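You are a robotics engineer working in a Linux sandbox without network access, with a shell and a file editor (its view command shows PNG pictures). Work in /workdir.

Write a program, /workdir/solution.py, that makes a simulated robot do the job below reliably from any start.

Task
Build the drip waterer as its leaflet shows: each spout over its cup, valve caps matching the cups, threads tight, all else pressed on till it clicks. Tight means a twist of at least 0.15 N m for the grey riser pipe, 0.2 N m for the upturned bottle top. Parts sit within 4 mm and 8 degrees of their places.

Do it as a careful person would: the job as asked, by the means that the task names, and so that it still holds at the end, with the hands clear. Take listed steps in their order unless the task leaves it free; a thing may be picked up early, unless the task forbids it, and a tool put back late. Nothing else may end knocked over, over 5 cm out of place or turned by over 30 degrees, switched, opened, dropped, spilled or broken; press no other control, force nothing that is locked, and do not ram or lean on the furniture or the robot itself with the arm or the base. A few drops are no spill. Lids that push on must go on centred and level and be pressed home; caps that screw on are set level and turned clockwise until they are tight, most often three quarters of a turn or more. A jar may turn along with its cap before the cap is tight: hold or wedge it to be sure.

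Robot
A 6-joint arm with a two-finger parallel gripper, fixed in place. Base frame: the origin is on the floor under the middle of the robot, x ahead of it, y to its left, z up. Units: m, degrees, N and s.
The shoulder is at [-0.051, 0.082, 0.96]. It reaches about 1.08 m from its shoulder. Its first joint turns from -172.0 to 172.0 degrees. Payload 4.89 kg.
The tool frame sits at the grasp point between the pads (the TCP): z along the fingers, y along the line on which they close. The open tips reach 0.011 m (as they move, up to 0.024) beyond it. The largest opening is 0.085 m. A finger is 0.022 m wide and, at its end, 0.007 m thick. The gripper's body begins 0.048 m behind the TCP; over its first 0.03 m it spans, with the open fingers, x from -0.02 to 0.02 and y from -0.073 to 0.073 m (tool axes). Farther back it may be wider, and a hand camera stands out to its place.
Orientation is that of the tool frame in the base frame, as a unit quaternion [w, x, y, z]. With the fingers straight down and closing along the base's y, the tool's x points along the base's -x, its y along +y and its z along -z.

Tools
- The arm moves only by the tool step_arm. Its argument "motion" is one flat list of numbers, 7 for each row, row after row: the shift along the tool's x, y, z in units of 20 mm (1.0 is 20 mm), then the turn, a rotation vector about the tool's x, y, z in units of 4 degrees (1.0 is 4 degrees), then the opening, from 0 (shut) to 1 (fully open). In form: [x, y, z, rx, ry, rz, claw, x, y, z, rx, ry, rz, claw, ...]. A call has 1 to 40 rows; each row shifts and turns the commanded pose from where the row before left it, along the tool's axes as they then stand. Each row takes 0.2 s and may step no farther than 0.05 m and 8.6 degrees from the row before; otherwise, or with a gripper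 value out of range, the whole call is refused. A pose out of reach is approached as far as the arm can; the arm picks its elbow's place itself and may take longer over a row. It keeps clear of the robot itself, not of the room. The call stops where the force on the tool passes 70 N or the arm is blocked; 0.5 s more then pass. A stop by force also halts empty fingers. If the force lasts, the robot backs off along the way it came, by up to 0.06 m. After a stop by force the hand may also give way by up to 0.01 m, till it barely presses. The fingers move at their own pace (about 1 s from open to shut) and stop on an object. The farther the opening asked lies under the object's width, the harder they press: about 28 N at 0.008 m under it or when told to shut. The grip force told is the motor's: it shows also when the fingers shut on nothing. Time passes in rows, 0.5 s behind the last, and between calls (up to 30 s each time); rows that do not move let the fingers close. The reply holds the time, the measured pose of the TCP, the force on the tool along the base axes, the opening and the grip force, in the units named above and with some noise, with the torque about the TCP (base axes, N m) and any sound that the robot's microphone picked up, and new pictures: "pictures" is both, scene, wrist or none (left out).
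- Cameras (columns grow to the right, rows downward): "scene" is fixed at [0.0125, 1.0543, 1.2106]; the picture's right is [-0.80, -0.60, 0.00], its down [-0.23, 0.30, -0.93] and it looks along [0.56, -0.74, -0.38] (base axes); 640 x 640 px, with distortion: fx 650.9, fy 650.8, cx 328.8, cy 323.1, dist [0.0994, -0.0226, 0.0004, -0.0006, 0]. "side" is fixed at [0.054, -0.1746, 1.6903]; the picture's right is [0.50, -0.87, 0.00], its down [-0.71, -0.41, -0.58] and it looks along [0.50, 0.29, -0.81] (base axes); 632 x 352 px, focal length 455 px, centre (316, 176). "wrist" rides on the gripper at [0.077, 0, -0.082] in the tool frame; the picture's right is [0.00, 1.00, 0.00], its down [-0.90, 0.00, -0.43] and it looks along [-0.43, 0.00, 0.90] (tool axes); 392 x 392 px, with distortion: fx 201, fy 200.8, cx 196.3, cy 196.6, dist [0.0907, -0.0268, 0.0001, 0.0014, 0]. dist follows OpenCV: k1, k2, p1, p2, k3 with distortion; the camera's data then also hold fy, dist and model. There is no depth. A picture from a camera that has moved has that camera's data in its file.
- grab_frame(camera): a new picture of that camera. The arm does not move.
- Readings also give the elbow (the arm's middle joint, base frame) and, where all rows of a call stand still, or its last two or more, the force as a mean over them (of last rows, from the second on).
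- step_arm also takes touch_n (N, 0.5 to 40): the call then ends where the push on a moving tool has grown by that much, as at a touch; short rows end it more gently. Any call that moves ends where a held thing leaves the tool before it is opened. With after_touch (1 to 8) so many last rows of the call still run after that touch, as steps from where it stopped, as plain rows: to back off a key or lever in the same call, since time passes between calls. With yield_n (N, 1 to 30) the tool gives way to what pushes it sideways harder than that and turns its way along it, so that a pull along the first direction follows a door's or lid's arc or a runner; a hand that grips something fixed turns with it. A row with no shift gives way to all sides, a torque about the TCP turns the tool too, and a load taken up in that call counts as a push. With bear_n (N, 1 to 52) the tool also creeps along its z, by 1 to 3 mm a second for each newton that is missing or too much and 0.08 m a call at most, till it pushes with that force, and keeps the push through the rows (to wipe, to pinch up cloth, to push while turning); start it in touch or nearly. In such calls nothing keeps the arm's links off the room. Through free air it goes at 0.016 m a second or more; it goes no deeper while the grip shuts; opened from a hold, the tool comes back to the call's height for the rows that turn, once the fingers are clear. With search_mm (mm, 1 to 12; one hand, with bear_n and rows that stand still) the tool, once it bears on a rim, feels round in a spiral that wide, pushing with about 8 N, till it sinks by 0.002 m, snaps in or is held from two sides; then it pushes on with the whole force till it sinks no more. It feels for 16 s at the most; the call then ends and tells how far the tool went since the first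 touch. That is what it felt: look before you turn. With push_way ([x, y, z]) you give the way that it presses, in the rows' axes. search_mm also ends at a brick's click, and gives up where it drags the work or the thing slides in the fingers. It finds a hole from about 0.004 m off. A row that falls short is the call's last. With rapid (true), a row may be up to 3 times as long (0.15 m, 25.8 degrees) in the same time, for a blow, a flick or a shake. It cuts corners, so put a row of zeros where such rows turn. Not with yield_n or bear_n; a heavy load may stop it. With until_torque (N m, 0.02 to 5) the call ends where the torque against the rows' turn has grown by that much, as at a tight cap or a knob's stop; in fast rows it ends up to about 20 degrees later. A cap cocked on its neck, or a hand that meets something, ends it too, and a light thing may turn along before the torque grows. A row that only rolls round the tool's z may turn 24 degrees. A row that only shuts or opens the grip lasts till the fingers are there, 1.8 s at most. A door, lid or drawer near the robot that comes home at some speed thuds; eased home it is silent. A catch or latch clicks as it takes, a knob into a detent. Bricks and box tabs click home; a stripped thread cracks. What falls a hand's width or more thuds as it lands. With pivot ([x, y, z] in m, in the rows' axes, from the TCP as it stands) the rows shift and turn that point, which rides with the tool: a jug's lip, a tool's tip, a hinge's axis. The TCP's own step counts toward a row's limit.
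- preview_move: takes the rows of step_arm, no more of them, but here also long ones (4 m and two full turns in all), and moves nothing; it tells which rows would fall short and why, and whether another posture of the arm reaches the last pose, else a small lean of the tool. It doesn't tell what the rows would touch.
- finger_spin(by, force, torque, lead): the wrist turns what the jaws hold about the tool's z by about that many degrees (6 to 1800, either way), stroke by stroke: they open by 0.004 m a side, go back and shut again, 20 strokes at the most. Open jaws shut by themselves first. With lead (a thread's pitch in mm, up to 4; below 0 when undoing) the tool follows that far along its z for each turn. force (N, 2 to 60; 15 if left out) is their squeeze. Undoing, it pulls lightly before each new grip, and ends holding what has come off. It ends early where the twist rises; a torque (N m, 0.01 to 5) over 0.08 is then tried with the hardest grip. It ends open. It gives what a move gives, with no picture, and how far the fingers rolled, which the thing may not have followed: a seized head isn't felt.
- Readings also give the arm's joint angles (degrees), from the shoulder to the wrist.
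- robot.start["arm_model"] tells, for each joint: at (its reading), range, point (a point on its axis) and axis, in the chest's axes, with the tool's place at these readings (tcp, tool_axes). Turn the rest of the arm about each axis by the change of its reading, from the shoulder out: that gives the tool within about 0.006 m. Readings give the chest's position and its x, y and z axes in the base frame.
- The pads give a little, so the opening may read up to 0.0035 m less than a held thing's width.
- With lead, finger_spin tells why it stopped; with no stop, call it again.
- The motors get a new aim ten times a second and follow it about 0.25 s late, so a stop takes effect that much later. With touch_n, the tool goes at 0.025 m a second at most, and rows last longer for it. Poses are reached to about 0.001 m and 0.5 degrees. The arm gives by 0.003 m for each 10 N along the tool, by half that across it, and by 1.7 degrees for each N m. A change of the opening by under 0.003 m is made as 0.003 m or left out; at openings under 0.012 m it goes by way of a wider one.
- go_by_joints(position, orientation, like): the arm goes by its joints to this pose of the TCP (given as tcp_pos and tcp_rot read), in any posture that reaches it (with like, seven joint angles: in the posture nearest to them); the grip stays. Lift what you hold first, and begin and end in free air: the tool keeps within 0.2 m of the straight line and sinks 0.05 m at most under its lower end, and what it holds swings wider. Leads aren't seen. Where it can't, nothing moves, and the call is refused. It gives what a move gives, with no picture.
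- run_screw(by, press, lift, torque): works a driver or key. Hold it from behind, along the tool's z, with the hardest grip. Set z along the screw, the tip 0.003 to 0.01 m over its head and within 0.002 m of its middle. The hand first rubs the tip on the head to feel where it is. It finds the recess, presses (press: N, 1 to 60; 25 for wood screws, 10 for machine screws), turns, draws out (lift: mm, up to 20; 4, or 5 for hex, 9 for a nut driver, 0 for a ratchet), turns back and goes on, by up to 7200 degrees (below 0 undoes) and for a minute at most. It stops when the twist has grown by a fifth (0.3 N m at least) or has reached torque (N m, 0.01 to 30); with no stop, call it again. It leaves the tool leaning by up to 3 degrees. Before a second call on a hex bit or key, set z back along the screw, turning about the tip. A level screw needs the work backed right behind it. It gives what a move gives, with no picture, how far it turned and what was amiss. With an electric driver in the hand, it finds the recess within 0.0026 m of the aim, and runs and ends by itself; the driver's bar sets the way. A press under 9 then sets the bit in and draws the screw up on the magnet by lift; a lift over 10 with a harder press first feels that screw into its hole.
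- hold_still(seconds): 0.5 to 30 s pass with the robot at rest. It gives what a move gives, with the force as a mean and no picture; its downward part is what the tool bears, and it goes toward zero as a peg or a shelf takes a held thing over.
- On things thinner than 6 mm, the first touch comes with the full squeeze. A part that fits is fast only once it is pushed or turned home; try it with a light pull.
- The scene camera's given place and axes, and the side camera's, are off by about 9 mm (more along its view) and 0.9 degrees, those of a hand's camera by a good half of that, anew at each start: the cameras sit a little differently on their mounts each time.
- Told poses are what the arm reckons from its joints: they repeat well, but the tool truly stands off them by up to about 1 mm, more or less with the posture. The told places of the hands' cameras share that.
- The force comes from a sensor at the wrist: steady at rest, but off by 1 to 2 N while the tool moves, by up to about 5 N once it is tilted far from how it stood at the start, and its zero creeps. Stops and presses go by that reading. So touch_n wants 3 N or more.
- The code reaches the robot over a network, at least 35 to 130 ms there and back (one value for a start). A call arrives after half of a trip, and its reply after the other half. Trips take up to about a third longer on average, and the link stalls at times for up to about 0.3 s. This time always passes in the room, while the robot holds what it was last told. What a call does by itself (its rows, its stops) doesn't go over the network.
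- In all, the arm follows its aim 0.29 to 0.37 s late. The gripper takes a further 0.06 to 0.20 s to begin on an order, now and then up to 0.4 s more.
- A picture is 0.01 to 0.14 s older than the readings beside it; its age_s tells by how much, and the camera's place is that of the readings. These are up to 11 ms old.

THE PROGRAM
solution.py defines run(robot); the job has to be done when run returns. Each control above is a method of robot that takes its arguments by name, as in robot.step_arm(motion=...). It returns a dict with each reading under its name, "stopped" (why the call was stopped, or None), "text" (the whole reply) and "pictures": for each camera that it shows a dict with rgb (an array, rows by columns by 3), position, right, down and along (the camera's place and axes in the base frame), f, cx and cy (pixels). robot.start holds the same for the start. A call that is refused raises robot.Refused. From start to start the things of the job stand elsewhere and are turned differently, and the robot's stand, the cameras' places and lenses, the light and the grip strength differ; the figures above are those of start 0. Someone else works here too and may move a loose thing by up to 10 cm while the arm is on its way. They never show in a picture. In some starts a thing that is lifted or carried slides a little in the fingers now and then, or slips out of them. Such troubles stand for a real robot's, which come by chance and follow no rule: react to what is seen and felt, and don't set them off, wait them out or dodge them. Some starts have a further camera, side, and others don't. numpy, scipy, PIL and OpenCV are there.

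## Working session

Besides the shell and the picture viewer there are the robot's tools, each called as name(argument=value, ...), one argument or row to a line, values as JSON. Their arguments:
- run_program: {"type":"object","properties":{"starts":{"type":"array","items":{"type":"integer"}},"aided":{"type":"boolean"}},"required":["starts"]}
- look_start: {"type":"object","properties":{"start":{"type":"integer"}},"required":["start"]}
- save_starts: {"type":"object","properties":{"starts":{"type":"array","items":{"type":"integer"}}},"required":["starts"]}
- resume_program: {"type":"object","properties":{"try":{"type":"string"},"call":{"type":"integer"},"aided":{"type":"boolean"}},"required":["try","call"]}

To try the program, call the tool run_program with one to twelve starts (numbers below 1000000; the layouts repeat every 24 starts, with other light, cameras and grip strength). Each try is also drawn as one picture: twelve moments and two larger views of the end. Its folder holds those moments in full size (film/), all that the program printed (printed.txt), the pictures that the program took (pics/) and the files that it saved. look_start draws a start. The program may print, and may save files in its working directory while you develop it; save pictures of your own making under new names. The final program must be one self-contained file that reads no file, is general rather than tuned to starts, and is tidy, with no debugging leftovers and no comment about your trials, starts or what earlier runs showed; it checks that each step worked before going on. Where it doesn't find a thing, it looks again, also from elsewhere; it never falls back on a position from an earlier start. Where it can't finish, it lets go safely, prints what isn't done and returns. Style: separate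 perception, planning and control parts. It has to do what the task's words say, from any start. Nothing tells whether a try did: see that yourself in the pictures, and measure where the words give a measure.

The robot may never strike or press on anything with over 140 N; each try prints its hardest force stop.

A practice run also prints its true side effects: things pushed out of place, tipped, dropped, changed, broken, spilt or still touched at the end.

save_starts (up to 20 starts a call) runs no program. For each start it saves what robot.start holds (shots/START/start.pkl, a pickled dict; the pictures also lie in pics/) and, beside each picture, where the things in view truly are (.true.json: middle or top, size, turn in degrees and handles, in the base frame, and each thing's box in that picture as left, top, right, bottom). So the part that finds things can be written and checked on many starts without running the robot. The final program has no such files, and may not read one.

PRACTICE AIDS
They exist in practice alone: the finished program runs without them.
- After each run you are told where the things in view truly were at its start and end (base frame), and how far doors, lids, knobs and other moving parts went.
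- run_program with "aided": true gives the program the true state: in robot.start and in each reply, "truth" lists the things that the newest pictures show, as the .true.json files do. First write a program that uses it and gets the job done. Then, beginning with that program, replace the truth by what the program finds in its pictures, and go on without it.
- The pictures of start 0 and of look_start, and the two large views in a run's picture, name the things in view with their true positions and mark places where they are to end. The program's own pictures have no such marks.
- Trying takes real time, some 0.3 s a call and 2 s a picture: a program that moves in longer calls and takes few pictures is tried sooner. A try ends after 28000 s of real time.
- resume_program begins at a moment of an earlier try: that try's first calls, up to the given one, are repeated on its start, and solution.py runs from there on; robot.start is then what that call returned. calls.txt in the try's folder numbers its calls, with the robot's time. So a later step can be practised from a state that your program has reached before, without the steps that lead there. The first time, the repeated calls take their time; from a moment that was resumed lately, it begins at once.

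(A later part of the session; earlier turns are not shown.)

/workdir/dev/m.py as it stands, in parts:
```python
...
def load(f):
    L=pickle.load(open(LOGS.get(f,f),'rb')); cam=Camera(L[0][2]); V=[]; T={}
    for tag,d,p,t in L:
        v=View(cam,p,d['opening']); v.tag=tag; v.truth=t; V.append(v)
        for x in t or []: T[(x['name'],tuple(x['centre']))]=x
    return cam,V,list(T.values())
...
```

```bash
cd /workdir; cat src/e_scene.py src/f_plan.py src/g_control.py
```

```text
def turned_to_handle(kind, pose, views, others):
    """The cup's pose, turned to where its handle stands out from its body."""
    body, handle = Solids.join(shape.solids for shape in kind.shapes[:-1]).grown(0.001).moved(pose), kind.shapes[-1]
    poses = [pose @ turn(Z, yaw) for yaw in range(0, 360, 4)]
    points = np.concatenate([apply(turned, handle.points) for turned in poses])
    total, count = np.zeros((2, len(points)))
    for view in views:
        pixels = view.project(points)
        seen = view.camera.inside(pixels) & ~body.hide(points + 0.1 * unit(points - view.eye), view.eye)
        seen &= ~Solids.join([others, view.hand]).hide(points, view.eye)
        total += seen * view.likeness(handle.colour, pixels)
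        count += seen
    return poses[np.argmax(total.reshape(len(poses), -1).sum(axis=1) / (count.reshape(len(poses), -1).sum(axis=1) + 4))]


def apart(kind, pose, other):
    """How far two poses of a part differ at its ends."""
    ends = kind.spheres[:, :3] * ([0, 0, 1] if kind.symmetric else 1)
    return np.linalg.norm(apply(pose, ends) - apply(other, ends), axis=1).max()


class Scene:
    """What is known of the table and of the things on it."""

    def __init__(self):
        self.base, self.rack = Thing("base", BASE), Thing("spout rack", RACK)
        self.block, self.leaflet = Thing("block", BLOCK), Thing("leaflet", LEAFLET)
        self.parts = [Thing(*step) for step in leaflet_steps()]
        self.things = [self.base, self.leaflet, self.rack, self.block, *self.parts]
        self.level, self.low, self.high = 0.0, None, None

    @property
    def room(self):
        """The table, and the wall behind it with its window sill."""
        (x0, y0), (x1, y1), z = self.low, self.high, self.level
        return Solids.join([cuboid((x0, x1), (y0, y1), (z - 0.1, z)), cuboid((x1, x1 + 0.1), (-2, 2), (0, z + 0.2)),
                            cuboid((x1 + 0.02, x1 + 0.1), (-2, 2), (0, 2)),
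                            cuboid((x1 - 0.046, x1 + 0.1), (-2, 2), (z + 0.175, z + 0.213))])

    def solids(self, *without):
        return Solids.join(thing.solids for thing in self.things if thing.pose is not None and thing not in without)

    def goal(self, part):
        return self.base.pose @ part.place

    def find_table(self, views, levels):
        """Takes the level at which the views agree best about the table, and the table's extent there."""
        plan = PlanView(views, (-0.1, -1.0), (1.3, 1.3), 0.01)

        def blur(z):
            share = plan.share("table", z)[sum(row[1].astype(int) for row in plan.sightings(z)) > 1]
            return (share @ (1 - share) + 1) / (share.sum() + 1)

        self.level = min(levels, key=blur)
        mask = cv2.morphologyEx(np.uint8(plan.share("table", self.level) > 0.5), cv2.MORPH_OPEN, np.ones((3, 3)))
        count, labels, stats, _ = cv2.connectedComponentsWithStats(mask)
        if count > 1:
            cells = plan.grid[labels == 1 + stats[1:, cv2.CC_STAT_AREA].argmax()][:, :2]
            self.low, self.high = cells.min(axis=0) - 0.005, cells.max(axis=0) + 0.005
        return count > 1

    def plan_view(self, views, cell, around=None, reach=0.0):
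        low, high = (self.low, self.high) if around is None else (around[:2] - reach, around[:2] + reach)
        return PlanView(views, np.maximum(low, self.low), np.minimum(high, self.high), cell)

    def views_of(self, thing, pose, views, count=5):
        """The nearest views that show the thing at that pose."""
        centre, others = apply(pose, thing.kind.centre[None]), self.solids(thing)

        def shows(view):
            return (view.camera.inside(view.project(centre))[0]
                    and not Solids.join([others, view.hand]).hide(centre + 0.02 * unit(view.eye - centre), view.eye)[0])

        return sorted(filter(shows, views), key=lambda view: np.linalg.norm(view.eye - centre))[:count]

    def quality(self, thing, pose, views):
        edges, colours, amount = agreement(thing.kind, pose, views, self.solids(thing))
        return edges * np.sqrt(colours) * amount / (amount + 5)

    def try_pose(self, thing, pose, views, freedom=SLIDING):
        """Fits the thing from that pose on; gives the fit's quality, the pose and the views used."""
        kind, others = thing.kind, self.solids(thing)
        if not views:
            return 0.0, pose, views
        if kind is not SPOUT:
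            pose = fit(kind, pose, views, others, freedom, (10, 8, 6, 4) if freedom is FREE else (6, 4), by_colour=True)
        pose = fit(kind, pose, views, others, freedom, (3, 2, 1.5))
        if thing.name.endswith("cup"):
            pose = fit(kind, turned_to_handle(kind, pose, views, others), views, others, freedom, (2, 1.5))
        return self.quality(thing, pose, views), pose, views

    def search(self, thing, plan, tries=6):
        """The best fit among the places where the colours suit the thing."""
        best, found = (0.0, None, []), plan.candidates(thing.kind, thing.kind.rests, self.level, self.solids(thing), tries)
        for score, pose in found[:tries]:
            if best[0] > 0.5 and score < 0.75 * found[0][0]:
                break
            views = self.views_of(thing, pose, plan.views)
            row = self.try_pose(thing, pose, views)
            if thing.kind in (BOTTLE, PIPE, STRAINER):
                leaning = self.try_pose(thing, pose, views, FREE)
                DEBUG('free', round(leaning[0], 2), leaning[1][:3, 2])
                if leaning[0] > row[0] + 0.04 and apart(thing.kind, row[1], leaning[1]) > 0.004:
                    row = leaning
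            DEBUG(thing.name, round(score, 2), round(row[0], 2), row[1][:3, 3])
            best = max(best, row, key=lambda row: row[0])
        return best

    def settle(self, thing, row, least=0.25):
        quality, pose, views = row
        if quality > least:
            thing.pose, thing.views = pose, views
        return quality > least

    def find_spouts(self, views):
        """The spouts stand on the pegs of the rack, which looks the same from either side without them."""
        spouts = [part for part in self.parts if part.kind is SPOUT]
        middle = shift(*RACK.centre[:2])
        racks = [self.rack.pose @ middle @ turn(Z, yaw) @ inverse(middle) for yaw in (0, 180)]
        rows = [[self.try_pose(spouts[0], peg, self.views_of(spouts[0], peg, views))
                 for peg in (rack @ shift(0, y, RACK_TOP) for y in RACK_PEGS)] for rack in racks]
        side = np.argmax([sum(row[0] for row in pegs) for pegs in rows])
        DEBUG([[round(r[0],2) for r in p] for p in rows])
        self.rack.pose = racks[side]
        for spout, row in zip(spouts, rows[side]):
            self.settle(spout, row, 0.15)


# ======================================================================================
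# Planning
# ======================================================================================

HOVER, BACK_OFF, LIFT = 0.04, 0.06, 0.03
CARRY_HEIGHT, RELEASE = 0.09, 0.010


def cheapest(options, *stages):
    """Yields (cost, option) by rising cost. Each stage adds to the cost, and is reckoned only when needed."""
    heap = sorted((cost, index, 0, option) for index, (cost, option) in enumerate(options))
    while heap:
        cost, index, stage, option = heapq.heappop(heap)
        if stage == len(stages):
            yield cost, option
        elif (cost := cost + stages[stage](option)) < np.inf:
            heapq.heappush(heap, (cost, index, stage + 1, option))


def raised(pose, height):
    return shift(z=height) @ pose


def line(a, b, step=0.025):
    distance, angle = gap(a, b)
    count = int(max(distance / step, angle / 7)) + 1
    return [blend(a, b, (i + 1) / count) for i in range(count)]


def swing(a, b):
    """A path round the robot's first joint that turns the tool as evenly moving joints would."""
    qa, qb = joints_for(a), joints_for(b)
    if qa is None or qb is None:
        return None
    start, end = (np.array([heading(p), np.hypot(*p[:2]), p[2]]) for p in (a[:3, 3] - SHOULDER, b[:3, 3] - SHOULDER))

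    def poses(count):
        path = []
        for share in np.arange(1, count + 1) / count:
            bearing, radius, z = start + share * (end - start)
            pose = arm_frames(qa + share * (qb - qa))[-1]
            pose[:3, 3] = SHOULDER + apply(turn(Z, bearing), [radius, 0, z])
            path.append(pose)
        return path

    rough = [a, *poses(8)]
    largest = np.max([gap(p, q) for p, q in zip(rough, rough[1:])], axis=0)
    return poses(int(8 * max(largest / [0.032, 7.5])) + 1)


class Space:
    """Tells how far the robot, with what it carries, keeps from the obstacles."""

    def __init__(self, obstacles, opening, part=None, hold=None):
        self.obstacles, self.spheres = obstacles, hand_spheres(round(opening * 1000))
        if part is not None:
            self.spheres = np.r_[self.spheres, np.c_[apply(hold, part.kind.spheres[:, :3]), part.kind.spheres[:, 3]]]

    def hand_gaps(self, tool):
        near = self.obstacles.near(apply(tool, -0.05 * Z), 0.22)
        return (near.distances(apply(tool, self.spheres[:, :3])) - self.spheres[:, 3]).min(axis=1)

    def gaps(self, tool):
        """The gaps to the obstacles near the hand and the arm's least gap; negative if out of reach."""
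        q = joints_for(tool)
        if q is None:
            return np.array([-1.0])
        arm = arm_spheres(q)
        return np.r_[self.hand_gaps(tool), (self.obstacles.distance(arm[:, :3]) - arm[:, 3]).min() - 0.005]

    def crowding(self, *tools):
        """A cost that grows as the gaps shrink, and is infinite where the robot does not fit."""
        cost = 0.0
        for tool in tools:
            gaps = self.gaps(tool)
            if gaps.min() < 0.0015:
                return np.inf
            cost += (np.maximum(1 - gaps / 0.014, 0) ** 2).sum()
        return cost

    def is_clear(self, path, margin):
        return path is not None and all(self.gaps(tool).min() > margin for tool in path)

    def routes(self, start, end, floor):
        """Clear paths that rise, swing above the floor and come down again, the lowest first."""
        margins = [min(0.012, self.gaps(pose).min() - 0.002) for pose in (start, end)]
        if gap(start, end)[0] < 0.05 and self.is_clear(swing(start, end), min(margins)):
            yield swing(start, end)
        lows = [pose[2, 3] + floor - (apply(pose, self.spheres[:, :3])[:, 2] - self.spheres[:, 3]).min()
                for pose in (start, end)]
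        for rise, pull in sorted(itertools.product((0, 0.03, 0.06, 0.1, 0.15, 0.21, 0.27), (0, 0.06, 0.14, 0.25)), key=sum):
            vias = []
            for pose, low in zip((start, end), lows):
                out = (pose[:3, 3] - SHOULDER) * [1, 1, 0]
                inward = -unit(out) * np.clip(np.linalg.norm(out) - 0.5, -pull / 2, pull)
                vias.append(shift(*inward + max(low + rise - pose[2, 3], 0) * Z) @ pose)
            up, across, down = line(start, vias[0]), swing(*vias), line(vias[1], end)
            if self.is_clear(across, min(0.012, max(min(margins), 0.004))) and self.is_clear(up, margins[0]) \
                    and self.is_clear(down, margins[1]):
                yield [*up, vias[0], *across, vias[1], *down]


class Grasp:
    """A way to hold a part: the tool's pose in the part's frame, and the openings of the fingers."""

    def __init__(self, height, width, depth, play, bearing, lean):
        self.key, self.bearing, self.lean = (height, depth, play, lean), bearing, lean
        self.width, self.opening = width, min(width + 2 * play, MAX_OPENING)
        self.tool = shift(z=height) @ turn(Z, bearing) @ FLIP @ turn(Y, lean) @ shift(z=depth - tip_reach(width))

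    def fits(self, kind):
        """Whether nothing but the pads comes near the part itself."""
        return all(Space(kind.solids, opening).hand_gaps(self.tool).min() > 0.0014
                   for opening in (self.width + 0.008, self.opening))


def posture_cost(tool):
    """Upright hands with the wrist in mid range are the most exact."""
    q = joints_for(tool)
    return (angle_between(tool[:3, 2], -Z) / 45) ** 2 + 0.3 * (q[5] / 170) ** 2 + max(25 - q[2], 0) / 20


class Planner:
    """Chooses viewpoints, grasps and places in the scene as it is known."""

    def __init__(self, scene):
        self.scene = scene

    def obstacles(self, *without):
        return Solids.join([self.scene.room, self.scene.solids(*without)])

    def viewpoints(self, thing, target, distance, yaw, pitch):
        """Tool poses from which the camera sees the target, those nearest to the wish first."""
        space, screen = Space(self.obstacles(), MAX_OPENING), self.obstacles(thing)
        sight = apply(turn(Y, -12), Z)
        wishes = itertools.product(range(-180, 180, 20), range(-45, 31, 15), (0, 0.04, 0.1))
        for turned, pitched, farther in sorted(wishes, key=lambda w: abs(w[0]) + abs(w[1] - pitch) * 1.5 + 400 * w[2]):
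            facing = turn(Z, heading(target - SHOULDER) + yaw + turned) @ FLIP @ turn(Y, pitched)
            tool = shift(*target - apply(facing, CAMERA_MOUNT[:3, 3] + (distance + farther) * sight)) @ facing
            eye = apply(tool, CAMERA_MOUNT[:3, 3])
            if space.gaps(tool).min() > 0.02 and not screen.hide(target[None] + 0.03 * unit(eye - target), eye)[0]:
                yield tool

    def grasps(self, part, pose):
        """The grasps of the part at that pose that the arm can reach from above, with their costs."""
        upright = pose[2, 2] > 0.9
        first = 0 if upright else heading(pose[2, :3])
        leans = (0, 12, 24, 36, 50) if upright else (35, 45, 55, 70, 90, 110, 125, 145, 180)
        bearings = range(0, 360, 15) if upright else [b + turned for b in (0, 180) for turned in (0, -8, 8, -16, 16, -24, 24)]
        for (rank, grip), lean, bearing, play in itertools.product(
                enumerate(part.kind.grips), {*leans, *(-lean for lean in leans)}, bearings, (0.008, 0.004)):
            grasp = Grasp(*grip, play, first + bearing, lean)
            tool = pose @ grasp.tool
            if tool[2, 2] < -0.5 and joints_for(tool) is not None:
                yield 0.2 * rank + 0.8 * (play < 0.008) + posture_cost(tool) + 3 * abs(tool[2, 1]), grasp

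    def settings(self, part, goal, hold, opening):
        """The tool poses that set the held part at its goal, with their costs, the best first."""
        obstacles = self.obstacles(part)
        hand, loaded = Space(obstacles, opening), Space(obstacles, opening, part, hold)
        tools = [goal @ turn(Z, spin) @ inverse(hold) for spin in (range(0, 360, 15) if part.kind.symmetric else [0])]
        return cheapest(((posture_cost(tool) + 3 * abs(tool[2, 1]), tool) for tool in tools
                         if tool[2, 2] < -0.4 and joints_for(tool) is not None),
                        lambda tool: hand.crowding(tool, tool @ shift(z=-BACK_OFF)) + loaded.crowding(raised(tool, HOVER)))

    def picks(self, part, pose, *stages):
        """The grasps that can take the part from that pose, the best first; the stages add further costs."""
        obstacles = self.obstacles(part)

        def approach(grasp):
            return Space(obstacles, grasp.opening).crowding(pose @ grasp.tool, pose @ grasp.tool @ shift(z=-BACK_OFF))

        def lift(grasp):
            if not grasp.fits(part.kind):
                return np.inf
            return Space(obstacles, grasp.width).crowding(pose @ grasp.tool, raised(pose @ grasp.tool, LIFT))

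        return cheapest(self.grasps(part, pose), *stages[:-1], approach, lift, *stages[-1:])

    def transfers(self, part, pose, goal):
        """The grasps that can take the part from the pose to the goal, the best first."""
        costs = {}

        def least(grasp):
            return (grasp.lean / 45) ** 2 if goal[2, 2] > 0.9 else 0.0

        def setting(grasp):
            key = grasp.key if part.kind.symmetric else (grasp.key, grasp.bearing)
            if key not in costs:
                costs[key] = next(self.settings(part, goal, inverse(grasp.tool), grasp.width + RELEASE), [np.inf])[0]
            return costs[key] - least(grasp)

        return self.picks(part, pose, lambda grasp: least(grasp) if least(grasp) < 2.2 else np.inf, setting)

    def free_spots(self, part):
        """Points of the table that are far from other things and easy to reach, the best first."""
        scene = self.scene
        points = PlanView([], scene.low + 0.07, scene.high - 0.07, 0.02).grid.reshape(-1, 3) + scene.level * Z
        room = np.minimum(scene.solids(part).distance(points + 0.01 * Z), 0.13)
        costs = -room + 0.25 * np.abs(np.linalg.norm((points - SHOULDER)[:, :2], axis=1) - 0.6)
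        costs += 0.03 * np.linalg.norm(points - scene.base.centre, axis=1)
        spots = []
        for index in np.argsort(costs):
            if room[index] > part.kind.radius + 0.012 and all(np.linalg.norm(points[index] - spot) > 0.08 for spot in spots):
                spots.append(points[index])
        return spots[:4]

    def stopovers(self, part, goal):
        """Poses on the table at which a part that can't go straight to its goal can be taken anew."""
        for spot, (rest, _, _) in itertools.product(self.free_spots(part), part.kind.rests):
            yaws = [0] if part.kind.symmetric and rest[2, 2] > 0.9 else (0, 180, 90, -90, 45, -45, 135, -135)
            for yaw in yaws if rest[2, 3] < 0.005 or rest[2, 2] < 0.9 else ():
                pose = flat(*spot, heading(spot - SHOULDER) + yaw) @ rest
                if next(self.transfers(part, part.pose, pose), None) and next(self.transfers(part, pose, goal), None):
                    yield pose

    def pressings(self, part):
        """Tool poses with the shut fingertips on the top of the part, the best first."""
        space = Space(self.obstacles(part), 0)
        tools = [part.pose @ Grasp(part.kind.top, 0, 0, 0, bearing, lean).tool
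                 for bearing in range(0, 360, 15) for lean in (0, -10, 10)]
        return cheapest(((posture_cost(tool) + 20 * (1 + tool[2, 2]), tool) for tool in tools if joints_for(tool) is not None),
                        lambda tool: space.crowding(tool, raised(tool, 0.02)))

    def strokes(self, part, grip, step=8):
        """The longest run of tool poses that turns the part clockwise about its own axis, and their opening."""
        best, opening = [], grip[1] + RELEASE
        space = Space(self.obstacles(part), opening)
        for lean in (0, 15, -15, 30, -30, 45, -45):
            tools = [part.pose @ Grasp(*grip, 0, -bearing, lean).tool for bearing in range(0, 360, step)]
            rolls = [joints_for(tool)[5] if space.gaps(tool).min() > 0.006 else None for tool in tools]
            run = []
            for i in list(range(len(tools))) * 2:
                joined = rolls[i] is not None and rolls[i - 1] is not None and abs(rolls[i] - rolls[i - 1]) < 90
                run = run + [tools[i]] if joined else []
                best = max(best, run[:40], key=len)
            if len(best) * step >= 100 - abs(lean):
                break
        return best, opening


# ======================================================================================
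# Control
# ======================================================================================

class Trouble(Exception):
    """A step did not work as planned; the job looks again and tries anew."""


class Arm:
    """The robot's controls in terms of poses. It tracks the commanded pose, to which rows are relative."""

    def __init__(self, robot):
        self.robot, self.reading = robot, robot.start
        self.offsets = []
        self.note_offset(robot.start["pictures"]["wrist"])
        self.aim, self.asked, self.sounds = self.pose, MAX_OPENING, []

    def note_offset(self, picture):
        """The told place of the camera gives the tool's place more finely than its own reading."""
        tool = told_pose(picture) @ inverse(CAMERA_MOUNT)
        self.offsets.append(tool[:3, 3] - self.reading["tcp_pos"])

    @property
    def pose(self):
        w, x, y, z = self.reading["tcp_rot"]
        pose = shift(*(self.reading["tcp_pos"] + np.median(self.offsets, axis=0)))
        pose[:3, :3] = Rotation.from_quat([x, y, z, w]).as_matrix()
        return pose

    @property
    def opening(self):
        return float(np.clip(self.reading["opening"], 0, MAX_OPENING))

    def rows(self, poses):
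        steps = [inverse(a) @ b for a, b in zip([self.aim, *poses], poses)]
        return [float(v) for step in steps
                for v in (*step[:3, 3] / 0.02, *rotation_vector(step) / 4, self.asked / MAX_OPENING)]

    def send(self, poses, **options):
        """One call of at most 40 rows; tells whether it ran to its end."""
        self.reading = self.robot.step_arm(motion=self.rows(poses), **options)
        text = self.reading["text"]
        self.sounds += [sound for line in text.splitlines() if line.startswith("heard")
                        for sound in ("snap", "pop", "thud", "crack") if sound in line]
        finished = not self.reading["stopped"] and "out of reach" not in text
        if not finished or "bear_n" in options:
            self.aim = self.pose
        else:
            self.aim = poses[-1] if options else blend(poses[-1], self.pose, 0.25)
        return finished

    def follow(self, poses, **options):
        return all(self.send(poses[i:i + 40], **options) for i in range(0, len(poses), 40))

    def reaches(self, poses):
        """Asks the robot whether it can follow the poses without meeting itself."""
        sparse = poses[::-max(2, -(-len(poses) // 40))][::-1]
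        try:
            return "fall short" not in self.robot.preview_move(motion=self.rows(sparse))["text"]
        except self.robot.Refused:
            return True

    def grip(self, opening):
        self.asked = float(np.clip(opening, 0, MAX_OPENING))
        self.send([self.aim])
        return self.opening

    def photograph(self):
        picture = self.robot.grab_frame(camera="wrist")["pictures"]["wrist"]
        self.note_offset(picture)
        return picture
```

```bash
cd /workdir; cat dev/m.py; echo ------; cat dev/q9.py; echo ------; cat dev/q13.py; echo -----; cat solution.py; ls runs dev
```

```text
import sys,pickle,glob,time; sys.path.insert(0,'/workdir'); sys.path.insert(0,'/workdir/dev')
SRC=sorted(glob.glob('/workdir/src/*.py'),key=lambda f:f.replace('a2_','az_').replace('/a_','/aa_'))
exec(compile(''.join(open(f).read() for f in SRC),'all','exec'))
np.set_printoptions(precision=4,suppress=True,linewidth=200)
LOGS={int(f.split('start')[1].split('/')[0]):f for f in glob.glob('/workdir/runs/01[67]_start*/log.pkl')}
def load(f):
    L=pickle.load(open(LOGS.get(f,f),'rb')); cam=Camera(L[0][2]); V=[]; T={}
    for tag,d,p,t in L:
        v=View(cam,p,d['opening']); v.tag=tag; v.truth=t; V.append(v)
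        for x in t or []: T[(x['name'],tuple(x['centre']))]=x
    return cam,V,list(T.values())
def tile(ims,cols,f='v/a.png'):
    h=max(i.shape[0] for i in ims); w=max(i.shape[1] for i in ims)
    M=np.zeros(((len(ims)+cols-1)//cols*h,cols*w,3),np.uint8)
    for k,i in enumerate(ims): M[k//cols*h:k//cols*h+i.shape[0],k%cols*w:k%cols*w+i.shape[1]]=i
    cv2.imwrite('/workdir/'+f,M)
def draw(v,P,scale=3,crop=None,at=None):
    im=cv2.resize(v.rgb[...,::-1],None,fx=scale,fy=scale,interpolation=cv2.INTER_CUBIC)
    uv=v.project(P) if len(P) else np.zeros((0,2))
    for u in (uv+0.5)*scale-0.5:
        if abs(u).max()<5000: cv2.circle(im,(int(round(u[0])),int(round(u[1]))),1,(255,0,255),-1)
    if crop:
        m=(((np.median(uv,0) if at is None else v.project(np.array([at]))[0])+.5)*scale).astype(int); im=cv2.copyMakeBorder(im,crop,crop,crop,crop,0); m=np.clip(m,0,int(392*scale)); im=im[m[1]:m[1]+2*crop,m[0]:m[0]+2*crop]
    return im
def true_pose(t):
    n=t['name']; c=np.array(t['centre'])
    if 'cup' in n: return flat(c[0],c[1],0.72,t['yaw'])@shift(-0.009)
    if 'spout' in n: return flat(c[0],c[1],0.732,t['yaw']-90)@shift(-0.0285)
    if t['tilt']>4: 
        P=turn(Z,t['yaw'])@turn(Y,t['tilt']); return shift(*c)@P@shift(0,0,-(0.055 if 'pipe' in n else 0.0205))
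    return flat(c[0],c[1],t['foot_top_z'][0],t['yaw'])
def DEBUG(*a):
    if VERB: print('   ',*a)
VERB=False
def truth_for(th,T):
    key={'riser pipe':'pipe','base':'base','strainer':'strainer','drain cap':'drain'}.get(th.name)
    if th.name.endswith('cup'): key=th.name.split()[0]+' succ'
    if 'valve' in th.name: key=th.name
    if 'spout' in th.name and 'rack' not in th.name: key='spout'
    c=[t for t in T if key and key in t['name']]
    if not c or th.pose is None: return None
    return min((true_pose(t) for t in c),key=lambda P:np.linalg.norm(P[:3,3]-th.pose[:3,3]))
def err(th,T):
    P=truth_for(th,T)
    if P is None: return ''
    return ' err %s tilt %.1f yaw %.1f'%(np.round((th.centre-apply(P,th.kind.centre))*1000,1),angle_between(P[:3,2],th.pose[:3,2]),0 if th.kind.symmetric else wrap(heading(th.pose[:3,0])-heading(P[:3,0])))
def overlay(sc,v,scale=2):
    P=[apply(t.pose,outline(t.kind,t.pose,v,sc.solids(t))[0]) for t in sc.things if t.pose is not None]
    im=cv2.resize(v.rgb[...,::-1],None,fx=scale,fy=scale,interpolation=cv2.INTER_CUBIC)
    for u in np.round((v.project(np.concatenate(P))+0.5)*scale-0.5).astype(int):
        if 0<=u.min() and u.max()<392*scale: im[u[1],u[0]]=(255,0,255)
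    return im
------
exec(open('/workdir/dev/m.py').read())
VERB='-v' in sys.argv
def survey(s):
    cam,V,T=load(s); sc=Scene(); t0=time.time()
    U=[v for v in V if v.tag!='cal']
    sc.find_table(U,np.arange(0.7,0.76,0.01))
    q,P,W=sc.search(sc.base,sc.plan_view(U,0.006),2)
    P=fit(BASE,P,W,Solids(),LEVEL,(10,8,6,4,3,2,1.5),calibrate=True)
    W=sc.views_of(sc.base,P,V,12)
    sc.base.pose=fit(BASE,P,W,Solids(),LEVEL,(6,4,3,2,1.5,1.5),calibrate=True)
    sc.find_table(V,[sc.base.pose[2,3]])
    coarse=sc.plan_view(V,0.006); fine=sc.plan_view(V,0.003); out=[]
    for th in [sc.leaflet,sc.rack,sc.block]+sorted([p for p in sc.parts if p.kind is not SPOUT],key=lambda p:-p.kind.radius):
        t1=time.time(); row=sc.search(th,coarse if th.kind.radius>0.05 else fine)
        sc.settle(th,row)
        e=err(th,T)
        if VERB: print(th.name,round(row[0],2),e,round(time.time()-t1,1))
        out.append('%s %d'%(th.name[:3]+th.name[-1:],row[0]*100)+(' t%d'%angle_between(th.pose[:3,2],Z) if th.pose is not None and th.pose[2,2]<.999 else ''))
        if th is sc.leaflet: out[-1]+=' %s %.1f'%((th.pose[:2,3]-sc.high).round(3),heading(th.pose[:3,0]))
        P=truth_for(th,T)
        if P is not None and (np.linalg.norm(th.centre-apply(P,th.kind.centre))>0.0025 or (not th.kind.symmetric and gap(P,th.pose)[1]>6) or angle_between(P[:3,2],th.pose[:3,2])>5): out[-1]+=e
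        if th is sc.rack:
            sc.find_spouts(V)
            if VERB: print([err(p,T) for p in sc.parts if p.kind is SPOUT])
    print(s,', '.join(o for o in out if not (len(o)==7 and o[0]!='[' and int(o[5:])>50)),round(time.time()-t0,1))
    return sc,V,T
if __name__=='__main__':
  ims=[]
  for s in [int(a) for a in sys.argv[1:] if a.isdigit()] or sorted(LOGS):
    sc,V,T=survey(s)
    ims+=[overlay(sc,V[5],2)[150:650,200:720]]
  tile(ims[:9],3)
------
__name__='x'
exec(open('/workdir/dev/q9.py').read())
import os
SC=pickle.load(open('dev/scenes.pkl','rb')) if os.path.exists('dev/scenes.pkl') else {}
for s in sorted(LOGS):
    if s not in SC:
        sc,V,T=survey(s); SC[s]=(sc.level,sc.low,sc.high,[t.pose for t in sc.things])
pickle.dump(SC,open('dev/scenes.pkl','wb'))
for s in [int(a) for a in sys.argv[1:]] or sorted(SC):
    sc=Scene(); sc.level,sc.low,sc.high,ps=SC[s]
    for t,p in zip(sc.things,ps): t.pose=p
    pl=Planner(sc); out=[]; t0=time.time()
    for p in sc.parts:
        r=next(pl.transfers(p,p.pose,sc.goal(p)),None)
        if r:
            c,g=r; hold=inverse(g.tool); tool=next(pl.settings(p,sc.goal(p),hold,g.width+RELEASE))[1]
            path=next(Space(pl.obstacles(p),g.width,p,hold).routes(raised(p.pose@g.tool,LIFT),raised(tool,HOVER),sc.level+CARRY_HEIGHT),None)
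            if c>1.5 or not path: out.append('%s %.1f l%d%s%s'%(p.name[:1]+p.name[-1:],c,g.lean,' b%d h%d'%(g.bearing,g.key[0]*1000) if p.kind is SPOUT else '','' if path else ' NOPATH'))
        else:
            t1=time.time(); r=next(pl.stopovers(p,sc.goal(p)),None); out.append(p.name+(' NONE' if r is None else ' via %s t%d'%(r[:2,3].round(2),angle_between(r[:3,2],Z)))+' %ds'%(time.time()-t1))
        p.pose=sc.goal(p)
        if p.joint.torque: out.append('arc %d'%(8*len(pl.strokes(p,(0.08,0.024,0.016) if p.kind is PIPE else (0.11,0.057,0.008))[0])))
        if p.joint.fixing=='press' and not next(pl.pressings(p),None): out.append('NOPRESS '+p.name)
    print(s,', '.join(out),round(time.time()-t0))
-----
import pickle
exec(''.join(open('/workdir/src/'+f).read() for f in ['a_geometry.py','a2_shapes.py','c_arm.py','g_control.py']))
def told_pose(p):
    T=np.eye(4); u,_,vt=np.linalg.svd(np.array([p['right'],p['down'],p['along']],float).T); T[:3,:3]=u@vt; T[:3,3]=p['position']; return T
def swing(a,b):
    qa,qb=joints_for(a),joints_for(b)
    n=int(max(abs(qb-qa).max()/3,gap(a,b)[0]/0.02))+2
    return [arm_frames(qa+(qb-qa)*i/n)[4] for i in range(1,n+1)]
def thin(a,path):
    out=[];last=a
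    for p,nx in zip(path,path[1:]+[None]):
        if nx is None or gap(last,nx)[0]>0.045 or gap(last,nx)[1]>8: out.append(p); last=p
    return out
def aim_at(t,d,yaw,pitch):
    R=turn(Z,yaw)@FLIP@turn(Y,pitch); s=np.array([-np.sin(0.12),0,np.cos(0.12)])
    return shift(*(t-R[:3,:3]@(CAMERA_MOUNT[:3,3]+d*s)))@R
def run(robot):
    a=Arm(robot); log=[]
    def shot(tag):
        r=robot.grab_frame(camera='wrist'); log.append((tag,dict(a.reading,pictures=None),r['pictures']['wrist'],r.get('truth')))
    def go(T,tag):
        if joints_for(T) is None: print('no ik',tag); return
        ok=a.follow(thin(a.aim,swing(a.aim,T)))
        if not ok or 'leant' in a.reading['text']: print(tag,a.reading['text'][-200:])
        shot(tag)
    b=[t for t in robot.start['truth'] if 'base' in t['name']][0]; bx,by=b['centre'][:2]
    a.follow([shift(0,0,(1.08-a.aim[2,3])*k/4)@a.aim for k in range(1,5)])
    for az in (-30,0,30,60):
        go(shift(0.06,0,0)@turn(Z,az)@shift(0.46,0,1.08)@FLIP@turn(Y,5),'ring')
    for y in (0.5,0.25,0,-0.22,-0.44):
        p=np.array([bx+0.0,by+y,1.06])
        yaw=0
        while joints_for(flat(*p,yaw)@FLIP@turn(Y,8)) is None: p[:2]*=0.98
        go(flat(*p,yaw)@FLIP@turn(Y,8),'row')
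    for yaw,pitch,dy in ((-110,0,-0.03),(-55,-20,0),(0,-25,0),(0,15,0),(55,-20,0),(110,0,0.0)):
        go(aim_at(np.array([bx-0.03,by+dy,0.745]),0.31,yaw,pitch),'cal')
    pickle.dump(log,open('log.pkl','wb'))
dev:
b1.py
b2.py
b3.py
b4.py
b5.py
b6.py
b7.py
b8.py
cal.pkl
ef.py
h1.py
k1.py
k2.py
m.py
p1.py
p2.py
q1.py
q10.py
q11.py
q12.py
q13.py
q14.py
q15.py
q16.py
q2.py
q3.py
q4.py
q5.py
q6.py
q7.py
q8.py
q9.py
scenes.pkl
x0.pkl

runs:
002_start1
004_start0
005_start24
005_start25
005_start26
005_start27
005_start28
005_start29
005_start30
005_start31
006_start0
007_start0
008_start0
009_start0
010_start0
011_start0
012_start0
013_start0
014_start0
015_start0
016_start50
016_start51
017_start53
017_start56
017_start57
017_start58
017_start63
017_start64
017_start65
017_start66
017_start67
017_start68
017_start69
017_start71
```

View /workdir/start0/pics/000_scene.png

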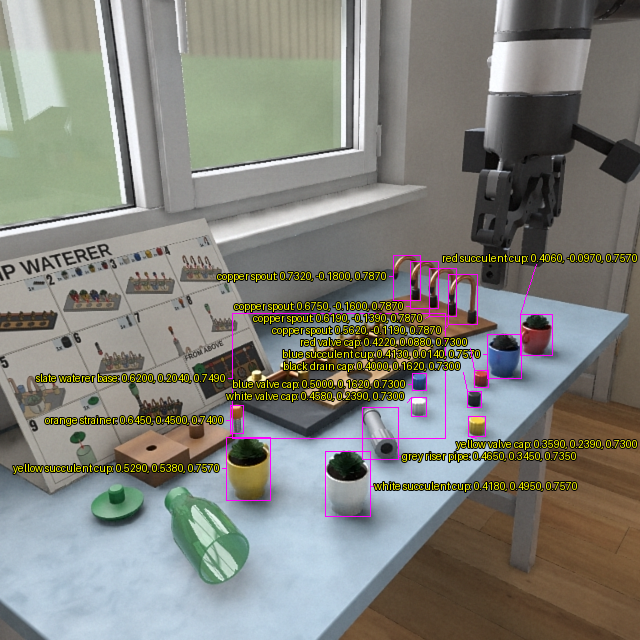

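```bash
cd /workdir; ls runs/014_start0 runs/014_start0/film; head -c 3000 runs/014_start0/calls.txt; echo; head -c 5000 runs/014_start0/printed.txt; ls; ls old 2>/dev/null
```

```text
runs/014_start0:
calls.txt
film
film.png
log.pkl
pics
printed.txt
solution.py

runs/014_start0/film:
00_248s.png
01_263s.png
02_279s.png
03_279s.png
04_294s.png
05_310s.png
06_328s.png
07_346s.png
08_366s.png
09_366s.png
10_386s.png
11_398s.png
1 1.4 s step_arm
2 5.6 s step_arm
3 7.0 s step_arm
4 7.1 s grab_frame
5 11.2 s step_arm
6 12.8 s step_arm
7 12.9 s grab_frame
8 14.7 s step_arm
9 15.1 s grab_frame
10 23.1 s step_arm
11 24.5 s step_arm
12 24.6 s grab_frame
13 24.7 s grab_frame
14 27.0 s step_arm
15 27.1 s grab_frame
16 28.5 s step_arm
17 28.6 s grab_frame
18 29.8 s step_arm
19 30.0 s grab_frame
20 31.4 s step_arm
21 38.0 s step_arm
22 38.1 s grab_frame
23 42.2 s step_arm
24 42.3 s grab_frame
25 43.9 s step_arm
26 44.1 s grab_frame
27 45.2 s hold_still
28 46.6 s step_arm
29 49.2 s step_arm
30 50.1 s step_arm
31 51.7 s step_arm
32 53.1 s step_arm
33 54.5 s step_arm
34 55.9 s step_arm
35 57.3 s step_arm
36 58.7 s step_arm
37 60.1 s step_arm
38 61.5 s step_arm
39 62.9 s step_arm
40 64.3 s step_arm
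41 65.7 s step_arm
42 67.1 s step_arm
43 67.2 s grab_frame
44 69.0 s step_arm
45 73.0 s step_arm
46 74.0 s step_arm
47 75.6 s step_arm
48 77.0 s step_arm
49 78.5 s step_arm
50 79.8 s step_arm
51 81.2 s step_arm
52 82.6 s step_arm
53 84.0 s step_arm
54 85.4 s step_arm
55 86.8 s step_arm
56 88.2 s step_arm
57 89.7 s step_arm
58 91.1 s step_arm
59 92.5 s step_arm
60 92.6 s grab_frame
61 93.7 s hold_still
62 95.5 s step_arm
63 99.5 s step_arm
64 100.5 s step_arm
65 102.2 s step_arm
66 105.0 s step_arm
67 107.7 s step_arm
68 110.5 s step_arm
69 113.3 s step_arm
70 116.1 s step_arm
71 118.0 s step_arm
72 122.0 s step_arm
73 123.0 s step_arm
74 124.4 s step_arm
75 127.2 s step_arm
76 129.9 s step_arm
77 131.3 s step_arm
78 132.7 s step_arm
79 134.1 s step_arm
80 135.4 s step_arm
81 136.8 s step_arm
82 138.2 s step_arm
83 139.6 s step_arm
84 141.0 s step_arm
85 142.4 s step_arm
86 142.5 s grab_frame
87 143.9 s step_arm
88 145.0 s hold_still
89 146.4 s step_arm
90 147.8 s step_arm
91 153.6 s step_arm
92 155.2 s step_arm
93 155.3 s grab_frame
94 157.8 s step_arm
95 159.4 s step_arm
96 159.5 s grab_frame
97 161.3 s step_arm
98 162.7 s step_arm
99 163.7 s step_arm
100 163.8 s grab_frame
101 168.3 s step_arm
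102 168.5 s grab_frame
103 170.1 s step_arm
104 171.1 s step_arm
105 171.2 s grab_frame
106 172.8 s step_arm
107 176.0 s step_arm
108 177.4 s step_arm
109 178.8 s step_arm
110 180.2 s step_arm
111 181.6 s step_arm
112 183.0 s step_arm
113 184.4 s step_arm
114 185.8 s step_arm
115 187.2 s step_arm
116 188.6 s step_arm
117 189.9 s step_arm
118 191.3 s step_arm
119 191.4 s grab_frame
120 193.7 s step_arm
121 202.5 s step_arm
122 203.7 s step_arm
123 205.3 s step_arm
124 205.4 s grab_frame
125 209.4 s step_arm
126 211.7 s step_arm
127 211.8 s grab_frame
128 214.2 s step_arm
129 214.3 s grab_frame
130 223.2 s step_arm
131 224.6 s step_arm
132 225.7 s step_arm
133 225.9 s grab_frame
134 229.7 s step_arm
135 229.8 s grab_frame
136 231.2 s step_arm
137 231.3 s grab_frame
138 232.6 s step_arm
139 232.7 s grab_frame
140 234.1 s step_arm
141 240.9 s step_arm
142 241.0 s grab_frame
143 245.5 s step_arm
144 245.6 s grab_frame
145 247.9 s step_arm
146 248.0 s grab_frame
147 249.2 s hold_still
148 250.5 s step_arm
at t=341.1 p=[631.8 668.4 756.4] z=[-0.004  0.   ] F=[1.3, 0.2, 0.1] T=[-0.01, 0.19, 0.01] o=0.04 ff=0.1 q6=40.8 
grip t=342.7 p=[631.9 668.2 758.3] z=[-0.002  0.   ] F=[0.9, 0.1, 2.5] T=[-0.02, 0.13, 0.01] o=0.0179 ff=27.5 q6=40.8 mean force: [0.61, -0.16, 2.2]
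above t=349.6 p=[ 682.8  367.6 1040.4] z=[-0.    -0.004] F=[0.3, 0.1, -0.2] T=[0.0, 0.05, 0.01] o=0.0179 ff=28.0 q6=20.0 
touch t=353.0 p=[ 682.5  367.4 1019. ] z=[-0.    -0.004] F=[0.1, -0.2, 1.0] T=[0.02, 0.06, 0.01] o=0.0179 ff=27.6 q6=20.0 stopped in row 14: TOUCH
[('upturned bottle top', [0.682, 0.367, 0.925], -177.0, 0, [0.862, 0.987])]
bear 6 t=354.5 p=[ 682.5  367.4 1018.9] z=[-0.    -0.002] F=[0.0, -0.3, 5.9] T=[0.03, 0.11, 0.02] o=0.0179 ff=27.7 q6=20.0 mean force: [0.06, -0.23, 4.94]
bear 10 t=355.9 p=[ 682.5  367.4 1018.8] z=[ 0.002 -0.002] F=[-0.1, -0.3, 9.6] T=[0.02, 0.14, 0.01] o=0.0179 ff=28.0 q6=20.0 mean force: [-0.1, -0.28, 8.8]
bear 14 t=357.3 p=[ 682.6  367.4 1018.7] z=[ 0.002 -0.002] F=[-0.5, -0.5, 13.6] T=[0.01, 0.13, 0.01] o=0.0179 ff=28.1 q6=20.0 mean force: [-0.29, -0.45, 12.61]
bear 18 t=358.7 p=[ 682.7  367.4 1018.6] z=[ 0.004 -0.002] F=[-0.7, -0.6, 17.3] T=[0.0, 0.17, 0.02] o=0.0179 ff=27.5 q6=20.0 mean force: [-0.65, -0.61, 16.37]
bear 22 t=360.2 p=[ 682.4  366.8 1017.7] z=[0.006 0.004] F=[-2.2, -1.3, 20.6] T=[-0.12, 0.13, 0.01] o=0.0179 ff=28.4 q6=19.9 mean force: [-1.97, -1.12, 19.51] | heard: snap
[('upturned bottle top', [0.682, 0.367, 0.925], -177.0, 0, [0.862, 0.987])]
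[('upturned bottle top', [0.682, 0.367, 0.925], -177.0, 0, [0.862, 0.987])]
 t=380.9 p=[735.9 522.6 860.9] z=[0.572 0.006] F=[0.4, -2.1, -0.6] T=[0.21, -0.02, 0.17] o=0.0848 ff=0.0 q6=28.8 the forearm leant on something, up to 18 N
 t=385.8 p=[786.2 519.  944.8] z=[0.571 0.004] F=[0.6, -1.8, -1.9] T=[0.16, -0.09, 0.12] o=0.0848 ff=0.1 q6=26.7 the forearm leant on something, up to 11 N
__pycache__
dev
ex0.py
lib0.py
mont.py
pics
runs
shots
solution.py
src
start0
tr.py
v
```

```bash
cd /workdir; cat lib0.py | head -120; for r in 011 012 013; do echo == $r; cat runs/${r}_start0/solution.py | head -70; done
```

```text
import numpy as np, pickle, time
from scipy.spatial.transform import Rotation as Rot
def quat2R(q): return Rot.from_quat([q[1],q[2],q[3],q[0]]).as_matrix()
def R2quat(R):
    q=Rot.from_matrix(R).as_quat(); return [q[3],q[0],q[1],q[2]]
def Rz(a): return Rot.from_euler('z',a,degrees=True).as_matrix()
def Ry(a): return Rot.from_euler('y',a,degrees=True).as_matrix()
def Rx(a): return Rot.from_euler('x',a,degrees=True).as_matrix()
DOWN=np.diag([-1.,1,-1])
def down(yaw,pitch=0): return Rz(yaw)@DOWN@Ry(pitch)
class Arm:
    def __init__(s,robot):
        s.r=robot; s.last=robot.start; s.sync(); s.claw=1.0; s.log=[]
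    def sync(s):
        s.p=np.array(s.last['tcp_pos']); s.R=quat2R(s.last['tcp_rot'])
    def rows(s,p,R,step=0.04,ang=8):
        dr=Rot.from_matrix(s.R.T@R).as_rotvec()
        n=int(max(1,np.ceil(np.linalg.norm(p-s.p)/step),np.ceil(np.degrees(np.linalg.norm(dr))/ang)))
        out=[];Rc=s.R
        for i in range(n):
            out.append(list(Rc.T@(p-s.p)/n/0.02)+list(np.degrees(dr)/n/4)+[s.claw])
            Rc=Rc@Rot.from_rotvec(dr/n).as_matrix()
        return out
    def go(s,p,R=None,step=0.04,ang=8,**kw):
        p=np.array(p,float); R=s.R if R is None else R
        rows=s.rows(p,R,step,ang)
        for i in range(0,len(rows),40):
            s.last=s.r.step_arm(motion=[float(x) for r in rows[i:i+40] for x in r],**kw)
            if s.last['stopped']: break
        if s.last['stopped']: print('STOP',s.last['stopped']); s.sync()
        else: s.p=p; s.R=R
        return s.last
    def grip(s,w,**kw):
        s.claw=float(np.clip(w/0.085,0,1))
        s.last=s.r.step_arm(motion=[0,0,0,0,0,0,s.claw],**kw); return s.last
    def pic(s,cam='wrist',tag=''):
        r=s.r.grab_frame(camera=cam)
        s.log.append((tag,cam,r)); return r
import cv2
class Cam:
    def __init__(s,p):
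        s.rgb=p.get('rgb'); s.C=np.array(p['position'],float)
        M=np.array([p['right'],p['down'],p['along']],float).T
        u,_,vt=np.linalg.svd(M); s.R=u@vt
        s.f=p['f']; s.fy=p.get('fy',p['f']); s.cx=p['cx']; s.cy=p['cy']; s.d=np.array(p.get('dist',[0]*5),float)
    def proj(s,P):
        q=(np.asarray(P,float)-s.C)@s.R
        z=np.maximum(q[...,2],1e-4); x=q[...,0]/z; y=q[...,1]/z
        r2=x*x+y*y; k1,k2,p1,p2,k3=s.d
        bad=r2>2.6; r2=np.minimum(r2,2.6)
        k=1+r2*(k1+r2*(k2+r2*k3))
        xd=x*k+2*p1*x*y+p2*(r2+2*x*x); yd=y*k+p1*(r2+2*y*y)+2*p2*x*y
        uv=np.stack([s.f*xd+s.cx,s.fy*yd+s.cy],-1); uv[bad]=-1e4
        return uv
    def ray(s,uv):
        uv=np.asarray(uv,float).reshape(-1,1,2)
        K=np.array([[s.f,0,s.cx],[0,s.fy,s.cy],[0,0,1]])
        n=cv2.undistortPointsIter(uv,K,s.d,None,None,(3,50,1e-9)).reshape(-1,2)
        d=np.c_[n,np.ones(len(n))]@s.R.T
        return d/np.linalg.norm(d,axis=1,keepdims=True)
    def onz(s,uv,z):
        d=s.ray(uv); return s.C+d*((z-s.C[2])/d[:,2])[:,None]
def ortho(c,x0,x1,y0,y1,z,res):
    xs=np.arange(x1,x0,-res); ys=np.arange(y1,y0,-res)
    X,Y=np.meshgrid(xs,ys,indexing='ij')
    uv=c.proj(np.stack([X,Y,np.full_like(X,z)],-1)).astype(np.float32)
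    return cv2.remap(c.rgb,uv[...,0],uv[...,1],cv2.INTER_CUBIC)
== 011
import sys; sys.path.insert(0,'/workdir')
from ex0 import *
def tr(a):
    r=a.r.grab_frame(camera='wrist'); print([(t['name'],t['centre'],t['yaw'],t['tilt'],t['foot_top_z']) for t in r['truth'] if 'pipe' in t['name']])
def run(robot):
    a=X.__new__(X); a.r=robot; a.log=[]; a.claw=0; a.last=robot.hold_still(seconds=0.5); a.sync()
    p=np.array([0.6825,0.3668,a.p[2]])
    for j in range(3):
        a.grip(0.045); a.call('back',[[0,0,0,0,0,-5]]*16);  a.mv([p[0],p[1],a.p[2]]); a.grip(0); a.say('grip')
        for k in range(5):
            r=a.call('turn',[[0,0,0,0,0,1.5]]*10,bear_n=5,until_torque=0.15)
            if r['stopped']: break
        if r['stopped']: break
    a.call('still',[STILL]*3)
    for k in range(8):
        a.call('nudge',[[0,0,0,0,0,0.25],STILL,STILL])
        if abs(a.last['torque'][2])>0.33: break
    tr(a)
    a.grip(0.045); a.say('open')
== 012
import sys; sys.path.insert(0,'/workdir')
from ex0 import *
def tr(a):
    r=a.r.grab_frame(camera='wrist'); print([(t['name'],t['centre'],t['yaw'],t['tilt'],t['foot_top_z']) for t in r['truth'] if 'pipe' in t['name'] or 'strain' in t['name']])
def run(robot):
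    a=X.__new__(X); a.r=robot; a.log=[]; a.claw=0.045/0.085; a.last=robot.hold_still(seconds=0.5); a.sync()
    top=np.array([0.6825,0.3670,0.874])
    a.mv(a.p+[0,0,0.12]); c=np.array([0.6463,0.4504,0.72]); a.grip(0.035)
    jmv(a,c+[0,0,0.24],down(0)); a.mv(c+[0,0,0.09]); a.shot('pre'); a.mv(c+[0,0,0.05],tag='at',touch_n=5); a.grip(0); a.say('grip'); a.shot('held')
    a.mv(c+[0,0,0.24]); a.mv(top+[0,0,0.086]); a.mv(top+[0,0,0.056],down(0),tag='above'); a.shot('above')
    a.call('touch',[[0,0,0.1,0,0,0]]*20,touch_n=4); tr(a)
    a.grip(0.035); a.mv(top+[0,0,0.06]); a.shot('in'); a.grip(0); a.call('touch',[[0,0,0.1,0,0,0]]*20,touch_n=4)
    press(a,(6,10,14,18,22,26,32,38,45)); a.call('more',[STILL]*3,bear_n=30);  a.mv(top+[0,0,0.12],tag='up'); tr(a)
    az=162; Rp=Rz(az)@Ry(90); o=np.array([0.5577,0.6385,0.749]); P=T4(o,Rp)
    R=down(az,35); g=o+Rp[:,2]*0.085
    Gr=np.linalg.inv(P)@T4(g,R)
    a.grip(0.08)
    jmv(a,g-R[:,2]*0.08+[0,0,0.15],R); a.mv(g-R[:,2]*0.08,R); a.shot('pre'); a.mv(g,R,'at',touch_n=8); a.grip(0); a.say('grip'); a.shot('held')
    a.mv(g+[0,0,0.3],R,'up'); a.shot('held')
    for yaw in range(0,360,5):
        T=T4(top-[0,0,0.012],Rz(yaw))@Gr
        if T[0,2]>0 and abs(T[1,2])<0.05: break
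    print(T)
    jmv(a,T[:3,3]+[0,0,0.1],T[:3,:3],'over'); a.mv(T[:3,3]+[0,0,0.035],T[:3,:3],'above'); a.shot('above')
    a.mv(T[:3,3]+[0,0,-0.004],T[:3,:3],'touch',touch_n=4,step=0.002); a.shot('touch')
    a.grip(0.08); a.say('open'); a.shot('open'); a.mv(a.p-T[:3,2]*0.07,T[:3,:3],'back'); a.shot('back'); a.mv(a.p+[0,0,0.08])
    jmv(a,top+[0,0,0.2],down(0)); a.shot('top'); a.mv(top+[0,0,0.11],down(0),'at',touch_n=5); a.shot('top');a.grip(0); a.say('grip'); a.shot('top')
== 013
import sys; sys.path.insert(0,'/workdir')
from ex0 import *
def tr(a):
    r=a.r.grab_frame(camera='wrist'); print([(t['name'],t['centre'],t['yaw'],t['tilt'],t['foot_top_z']) for t in r['truth'] if any(k in t['name'] for k in('pipe','strain','bottle','lid'))])
def run(robot):
    a=X.__new__(X); a.r=robot; a.log=[]; a.claw=0; a.last=robot.hold_still(seconds=0.5); a.sync()
    p=np.array([0.6825,0.3670,a.p[2]])
    for j in range(6):
        a.grip(0.08); a.mv(p,down(a.last['joint angles'][0]+165+0*j) if 0 else a.R); n=int((a.last['joint angles'][-1]+165)//20); a.call('back',[[0,0,0,0,0,-5]]*n); a.mv(p); a.grip(0); a.say('grip')
        for k in range(3):
            r=a.call('turn',[[0,0,0,0,0,2.5]]*10,bear_n=5,until_torque=0.15)
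            if r['stopped']: break
        tr(a)
        if r['stopped']: break
    a.call('still',[STILL]*3)
    for k in range(14):
        a.call('nudge',[[0,0,0,0,0,0.5],STILL,STILL])
        if abs(a.last['torque'][2])>0.33: break
    tr(a)
    a.grip(0.08); a.say('open'); a.mv(p+[0,0,0.12]); 
    c=np.array([0.632,0.6685,0.72]); jmv(a,[c[0],c[1],1.1],down(0)); a.grip(0.04); a.mv(c+[0,0,0.08]); a.shot('pre'); a.mv(c+[0,0,0.037],tag='at',touch_n=5); a.grip(0); a.say('grip'); a.shot('held')
    a.mv([c[0],c[1],1.08]); a.mv([p[0],p[1],1.08]); a.mv([p[0],p[1],1.04],down(0),'above'); a.shot('above')
    a.call('touch',[[0,0,0.1,0,0,0]]*20,touch_n=4); tr(a)
    press(a,(6,10,14,18,22,26,32)); tr(a); a.grip(0.04); a.mv([p[0],p[1],1.1]); tr(a)
```

```bash
cd /workdir; grep -h -i "preview\|fall short\|reach" runs/*/printed.txt | cut -c1-330 | sort | uniq | head -20; python - <<'E'
import pickle
L=pickle.load(open('runs/017_start68/log.pkl','rb'))
print(L[1][1]['text']); print(L[1][1].keys()); print(L[1][3][:3])
E
```

```text
every row is in reach
turn t=91.1 p=[681.7 366.4 845.6] z=[-0.002 -0.002] F=[-0.8, 0.2, 3.8] T=[0.04, 0.07, 0.04] o=0.0244 ff=27.7 q6=175.3 out of reach, approached as far as the arm can: row 3 (row 3: joint 6 at its end (1 is at the shoulder); short by 0.0 m and 4.0 degrees)
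{'stopped': None, 'text': 'every row is in reach', 'every row is in reach': '', 'truth': [{'name': 'slate waterer base', 'centre': [0.62, 0.204, 0.749], 'size': [0.4, 0.16, 0.058], 'yaw': -92.0, 'tilt': 0, 'foot_top_z': [0.72, 0.778]}, {'name': 'red succulent cup', 'centre': [0.406, -0.097, 0.757], 'size': [0.072, 0.054, 0.074],
{'stopped': None, 'text': 'would fall short: row 2 (row 2: joint 3 at its end (1 is at the shoulder); short by 0.218 m and 0.0 degrees; no clear posture reaches the last pose from here)', 'would fall short': 'row 2 (row 2: joint 3 at its end (1 is at the shoulder); short by 0.218 m and 0.0 degrees; no clear posture reaches the l
time_s: 5.6
tcp_pos: [0.5194, -0.0006, 1.0803]
tcp_rot: [-0.045, 0.001, 0.999, -0.001]
ft_force: [-0.2, 0.2, 0.4]
torque: [-0.04, -0.06, -0.02]
opening: 0.0852
finger_force: 0.1
joint angles: [-16.2, -3.5, 0.0, 101.5, 93.1, 91.5, -16.1]
elbow: [0.037, 0.0141, 1.3839]
joints allow a turn about the tool's z of: [190.0, -150.0]
chest position: [-0.0, 0.0001, 0.96]
chest axes: [[1.0, 0.0001, 0.0], [-0.0001, 1.0, 0.0], [0.0, 0.0, 1.0]]
dict_keys(['stopped', 'text', 'time_s', 'tcp_pos', 'tcp_rot', 'ft_force', 'torque', 'opening', 'finger_force', 'joint angles', 'elbow', "joints allow a turn about the tool's z of", 'chest position', 'chest axes', 'truth', 'pictures'])
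[{'name': 'slate waterer base', 'centre': [0.612, 0.348, 0.749], 'size': [0.4, 0.16, 0.058], 'yaw': -178.0, 'tilt': 0, 'foot_top_z': [0.72, 0.778]}, {'name': 'red succulent cup', 'centre': [0.327, 0.436, 0.757], 'size': [0.072, 0.054, 0.074], 'yaw': 75.0, 'tilt': 0, 'foot_top_z': [0.72, 0.794]}, {'name': 'orange strainer', 'centre': [0.397, 0.594, 0.74], 'size': [0.017, 0.017, 0.041], 'yaw': 77.0, 'tilt': 0, 'foot_top_z': [0.72, 0.761]}]
```

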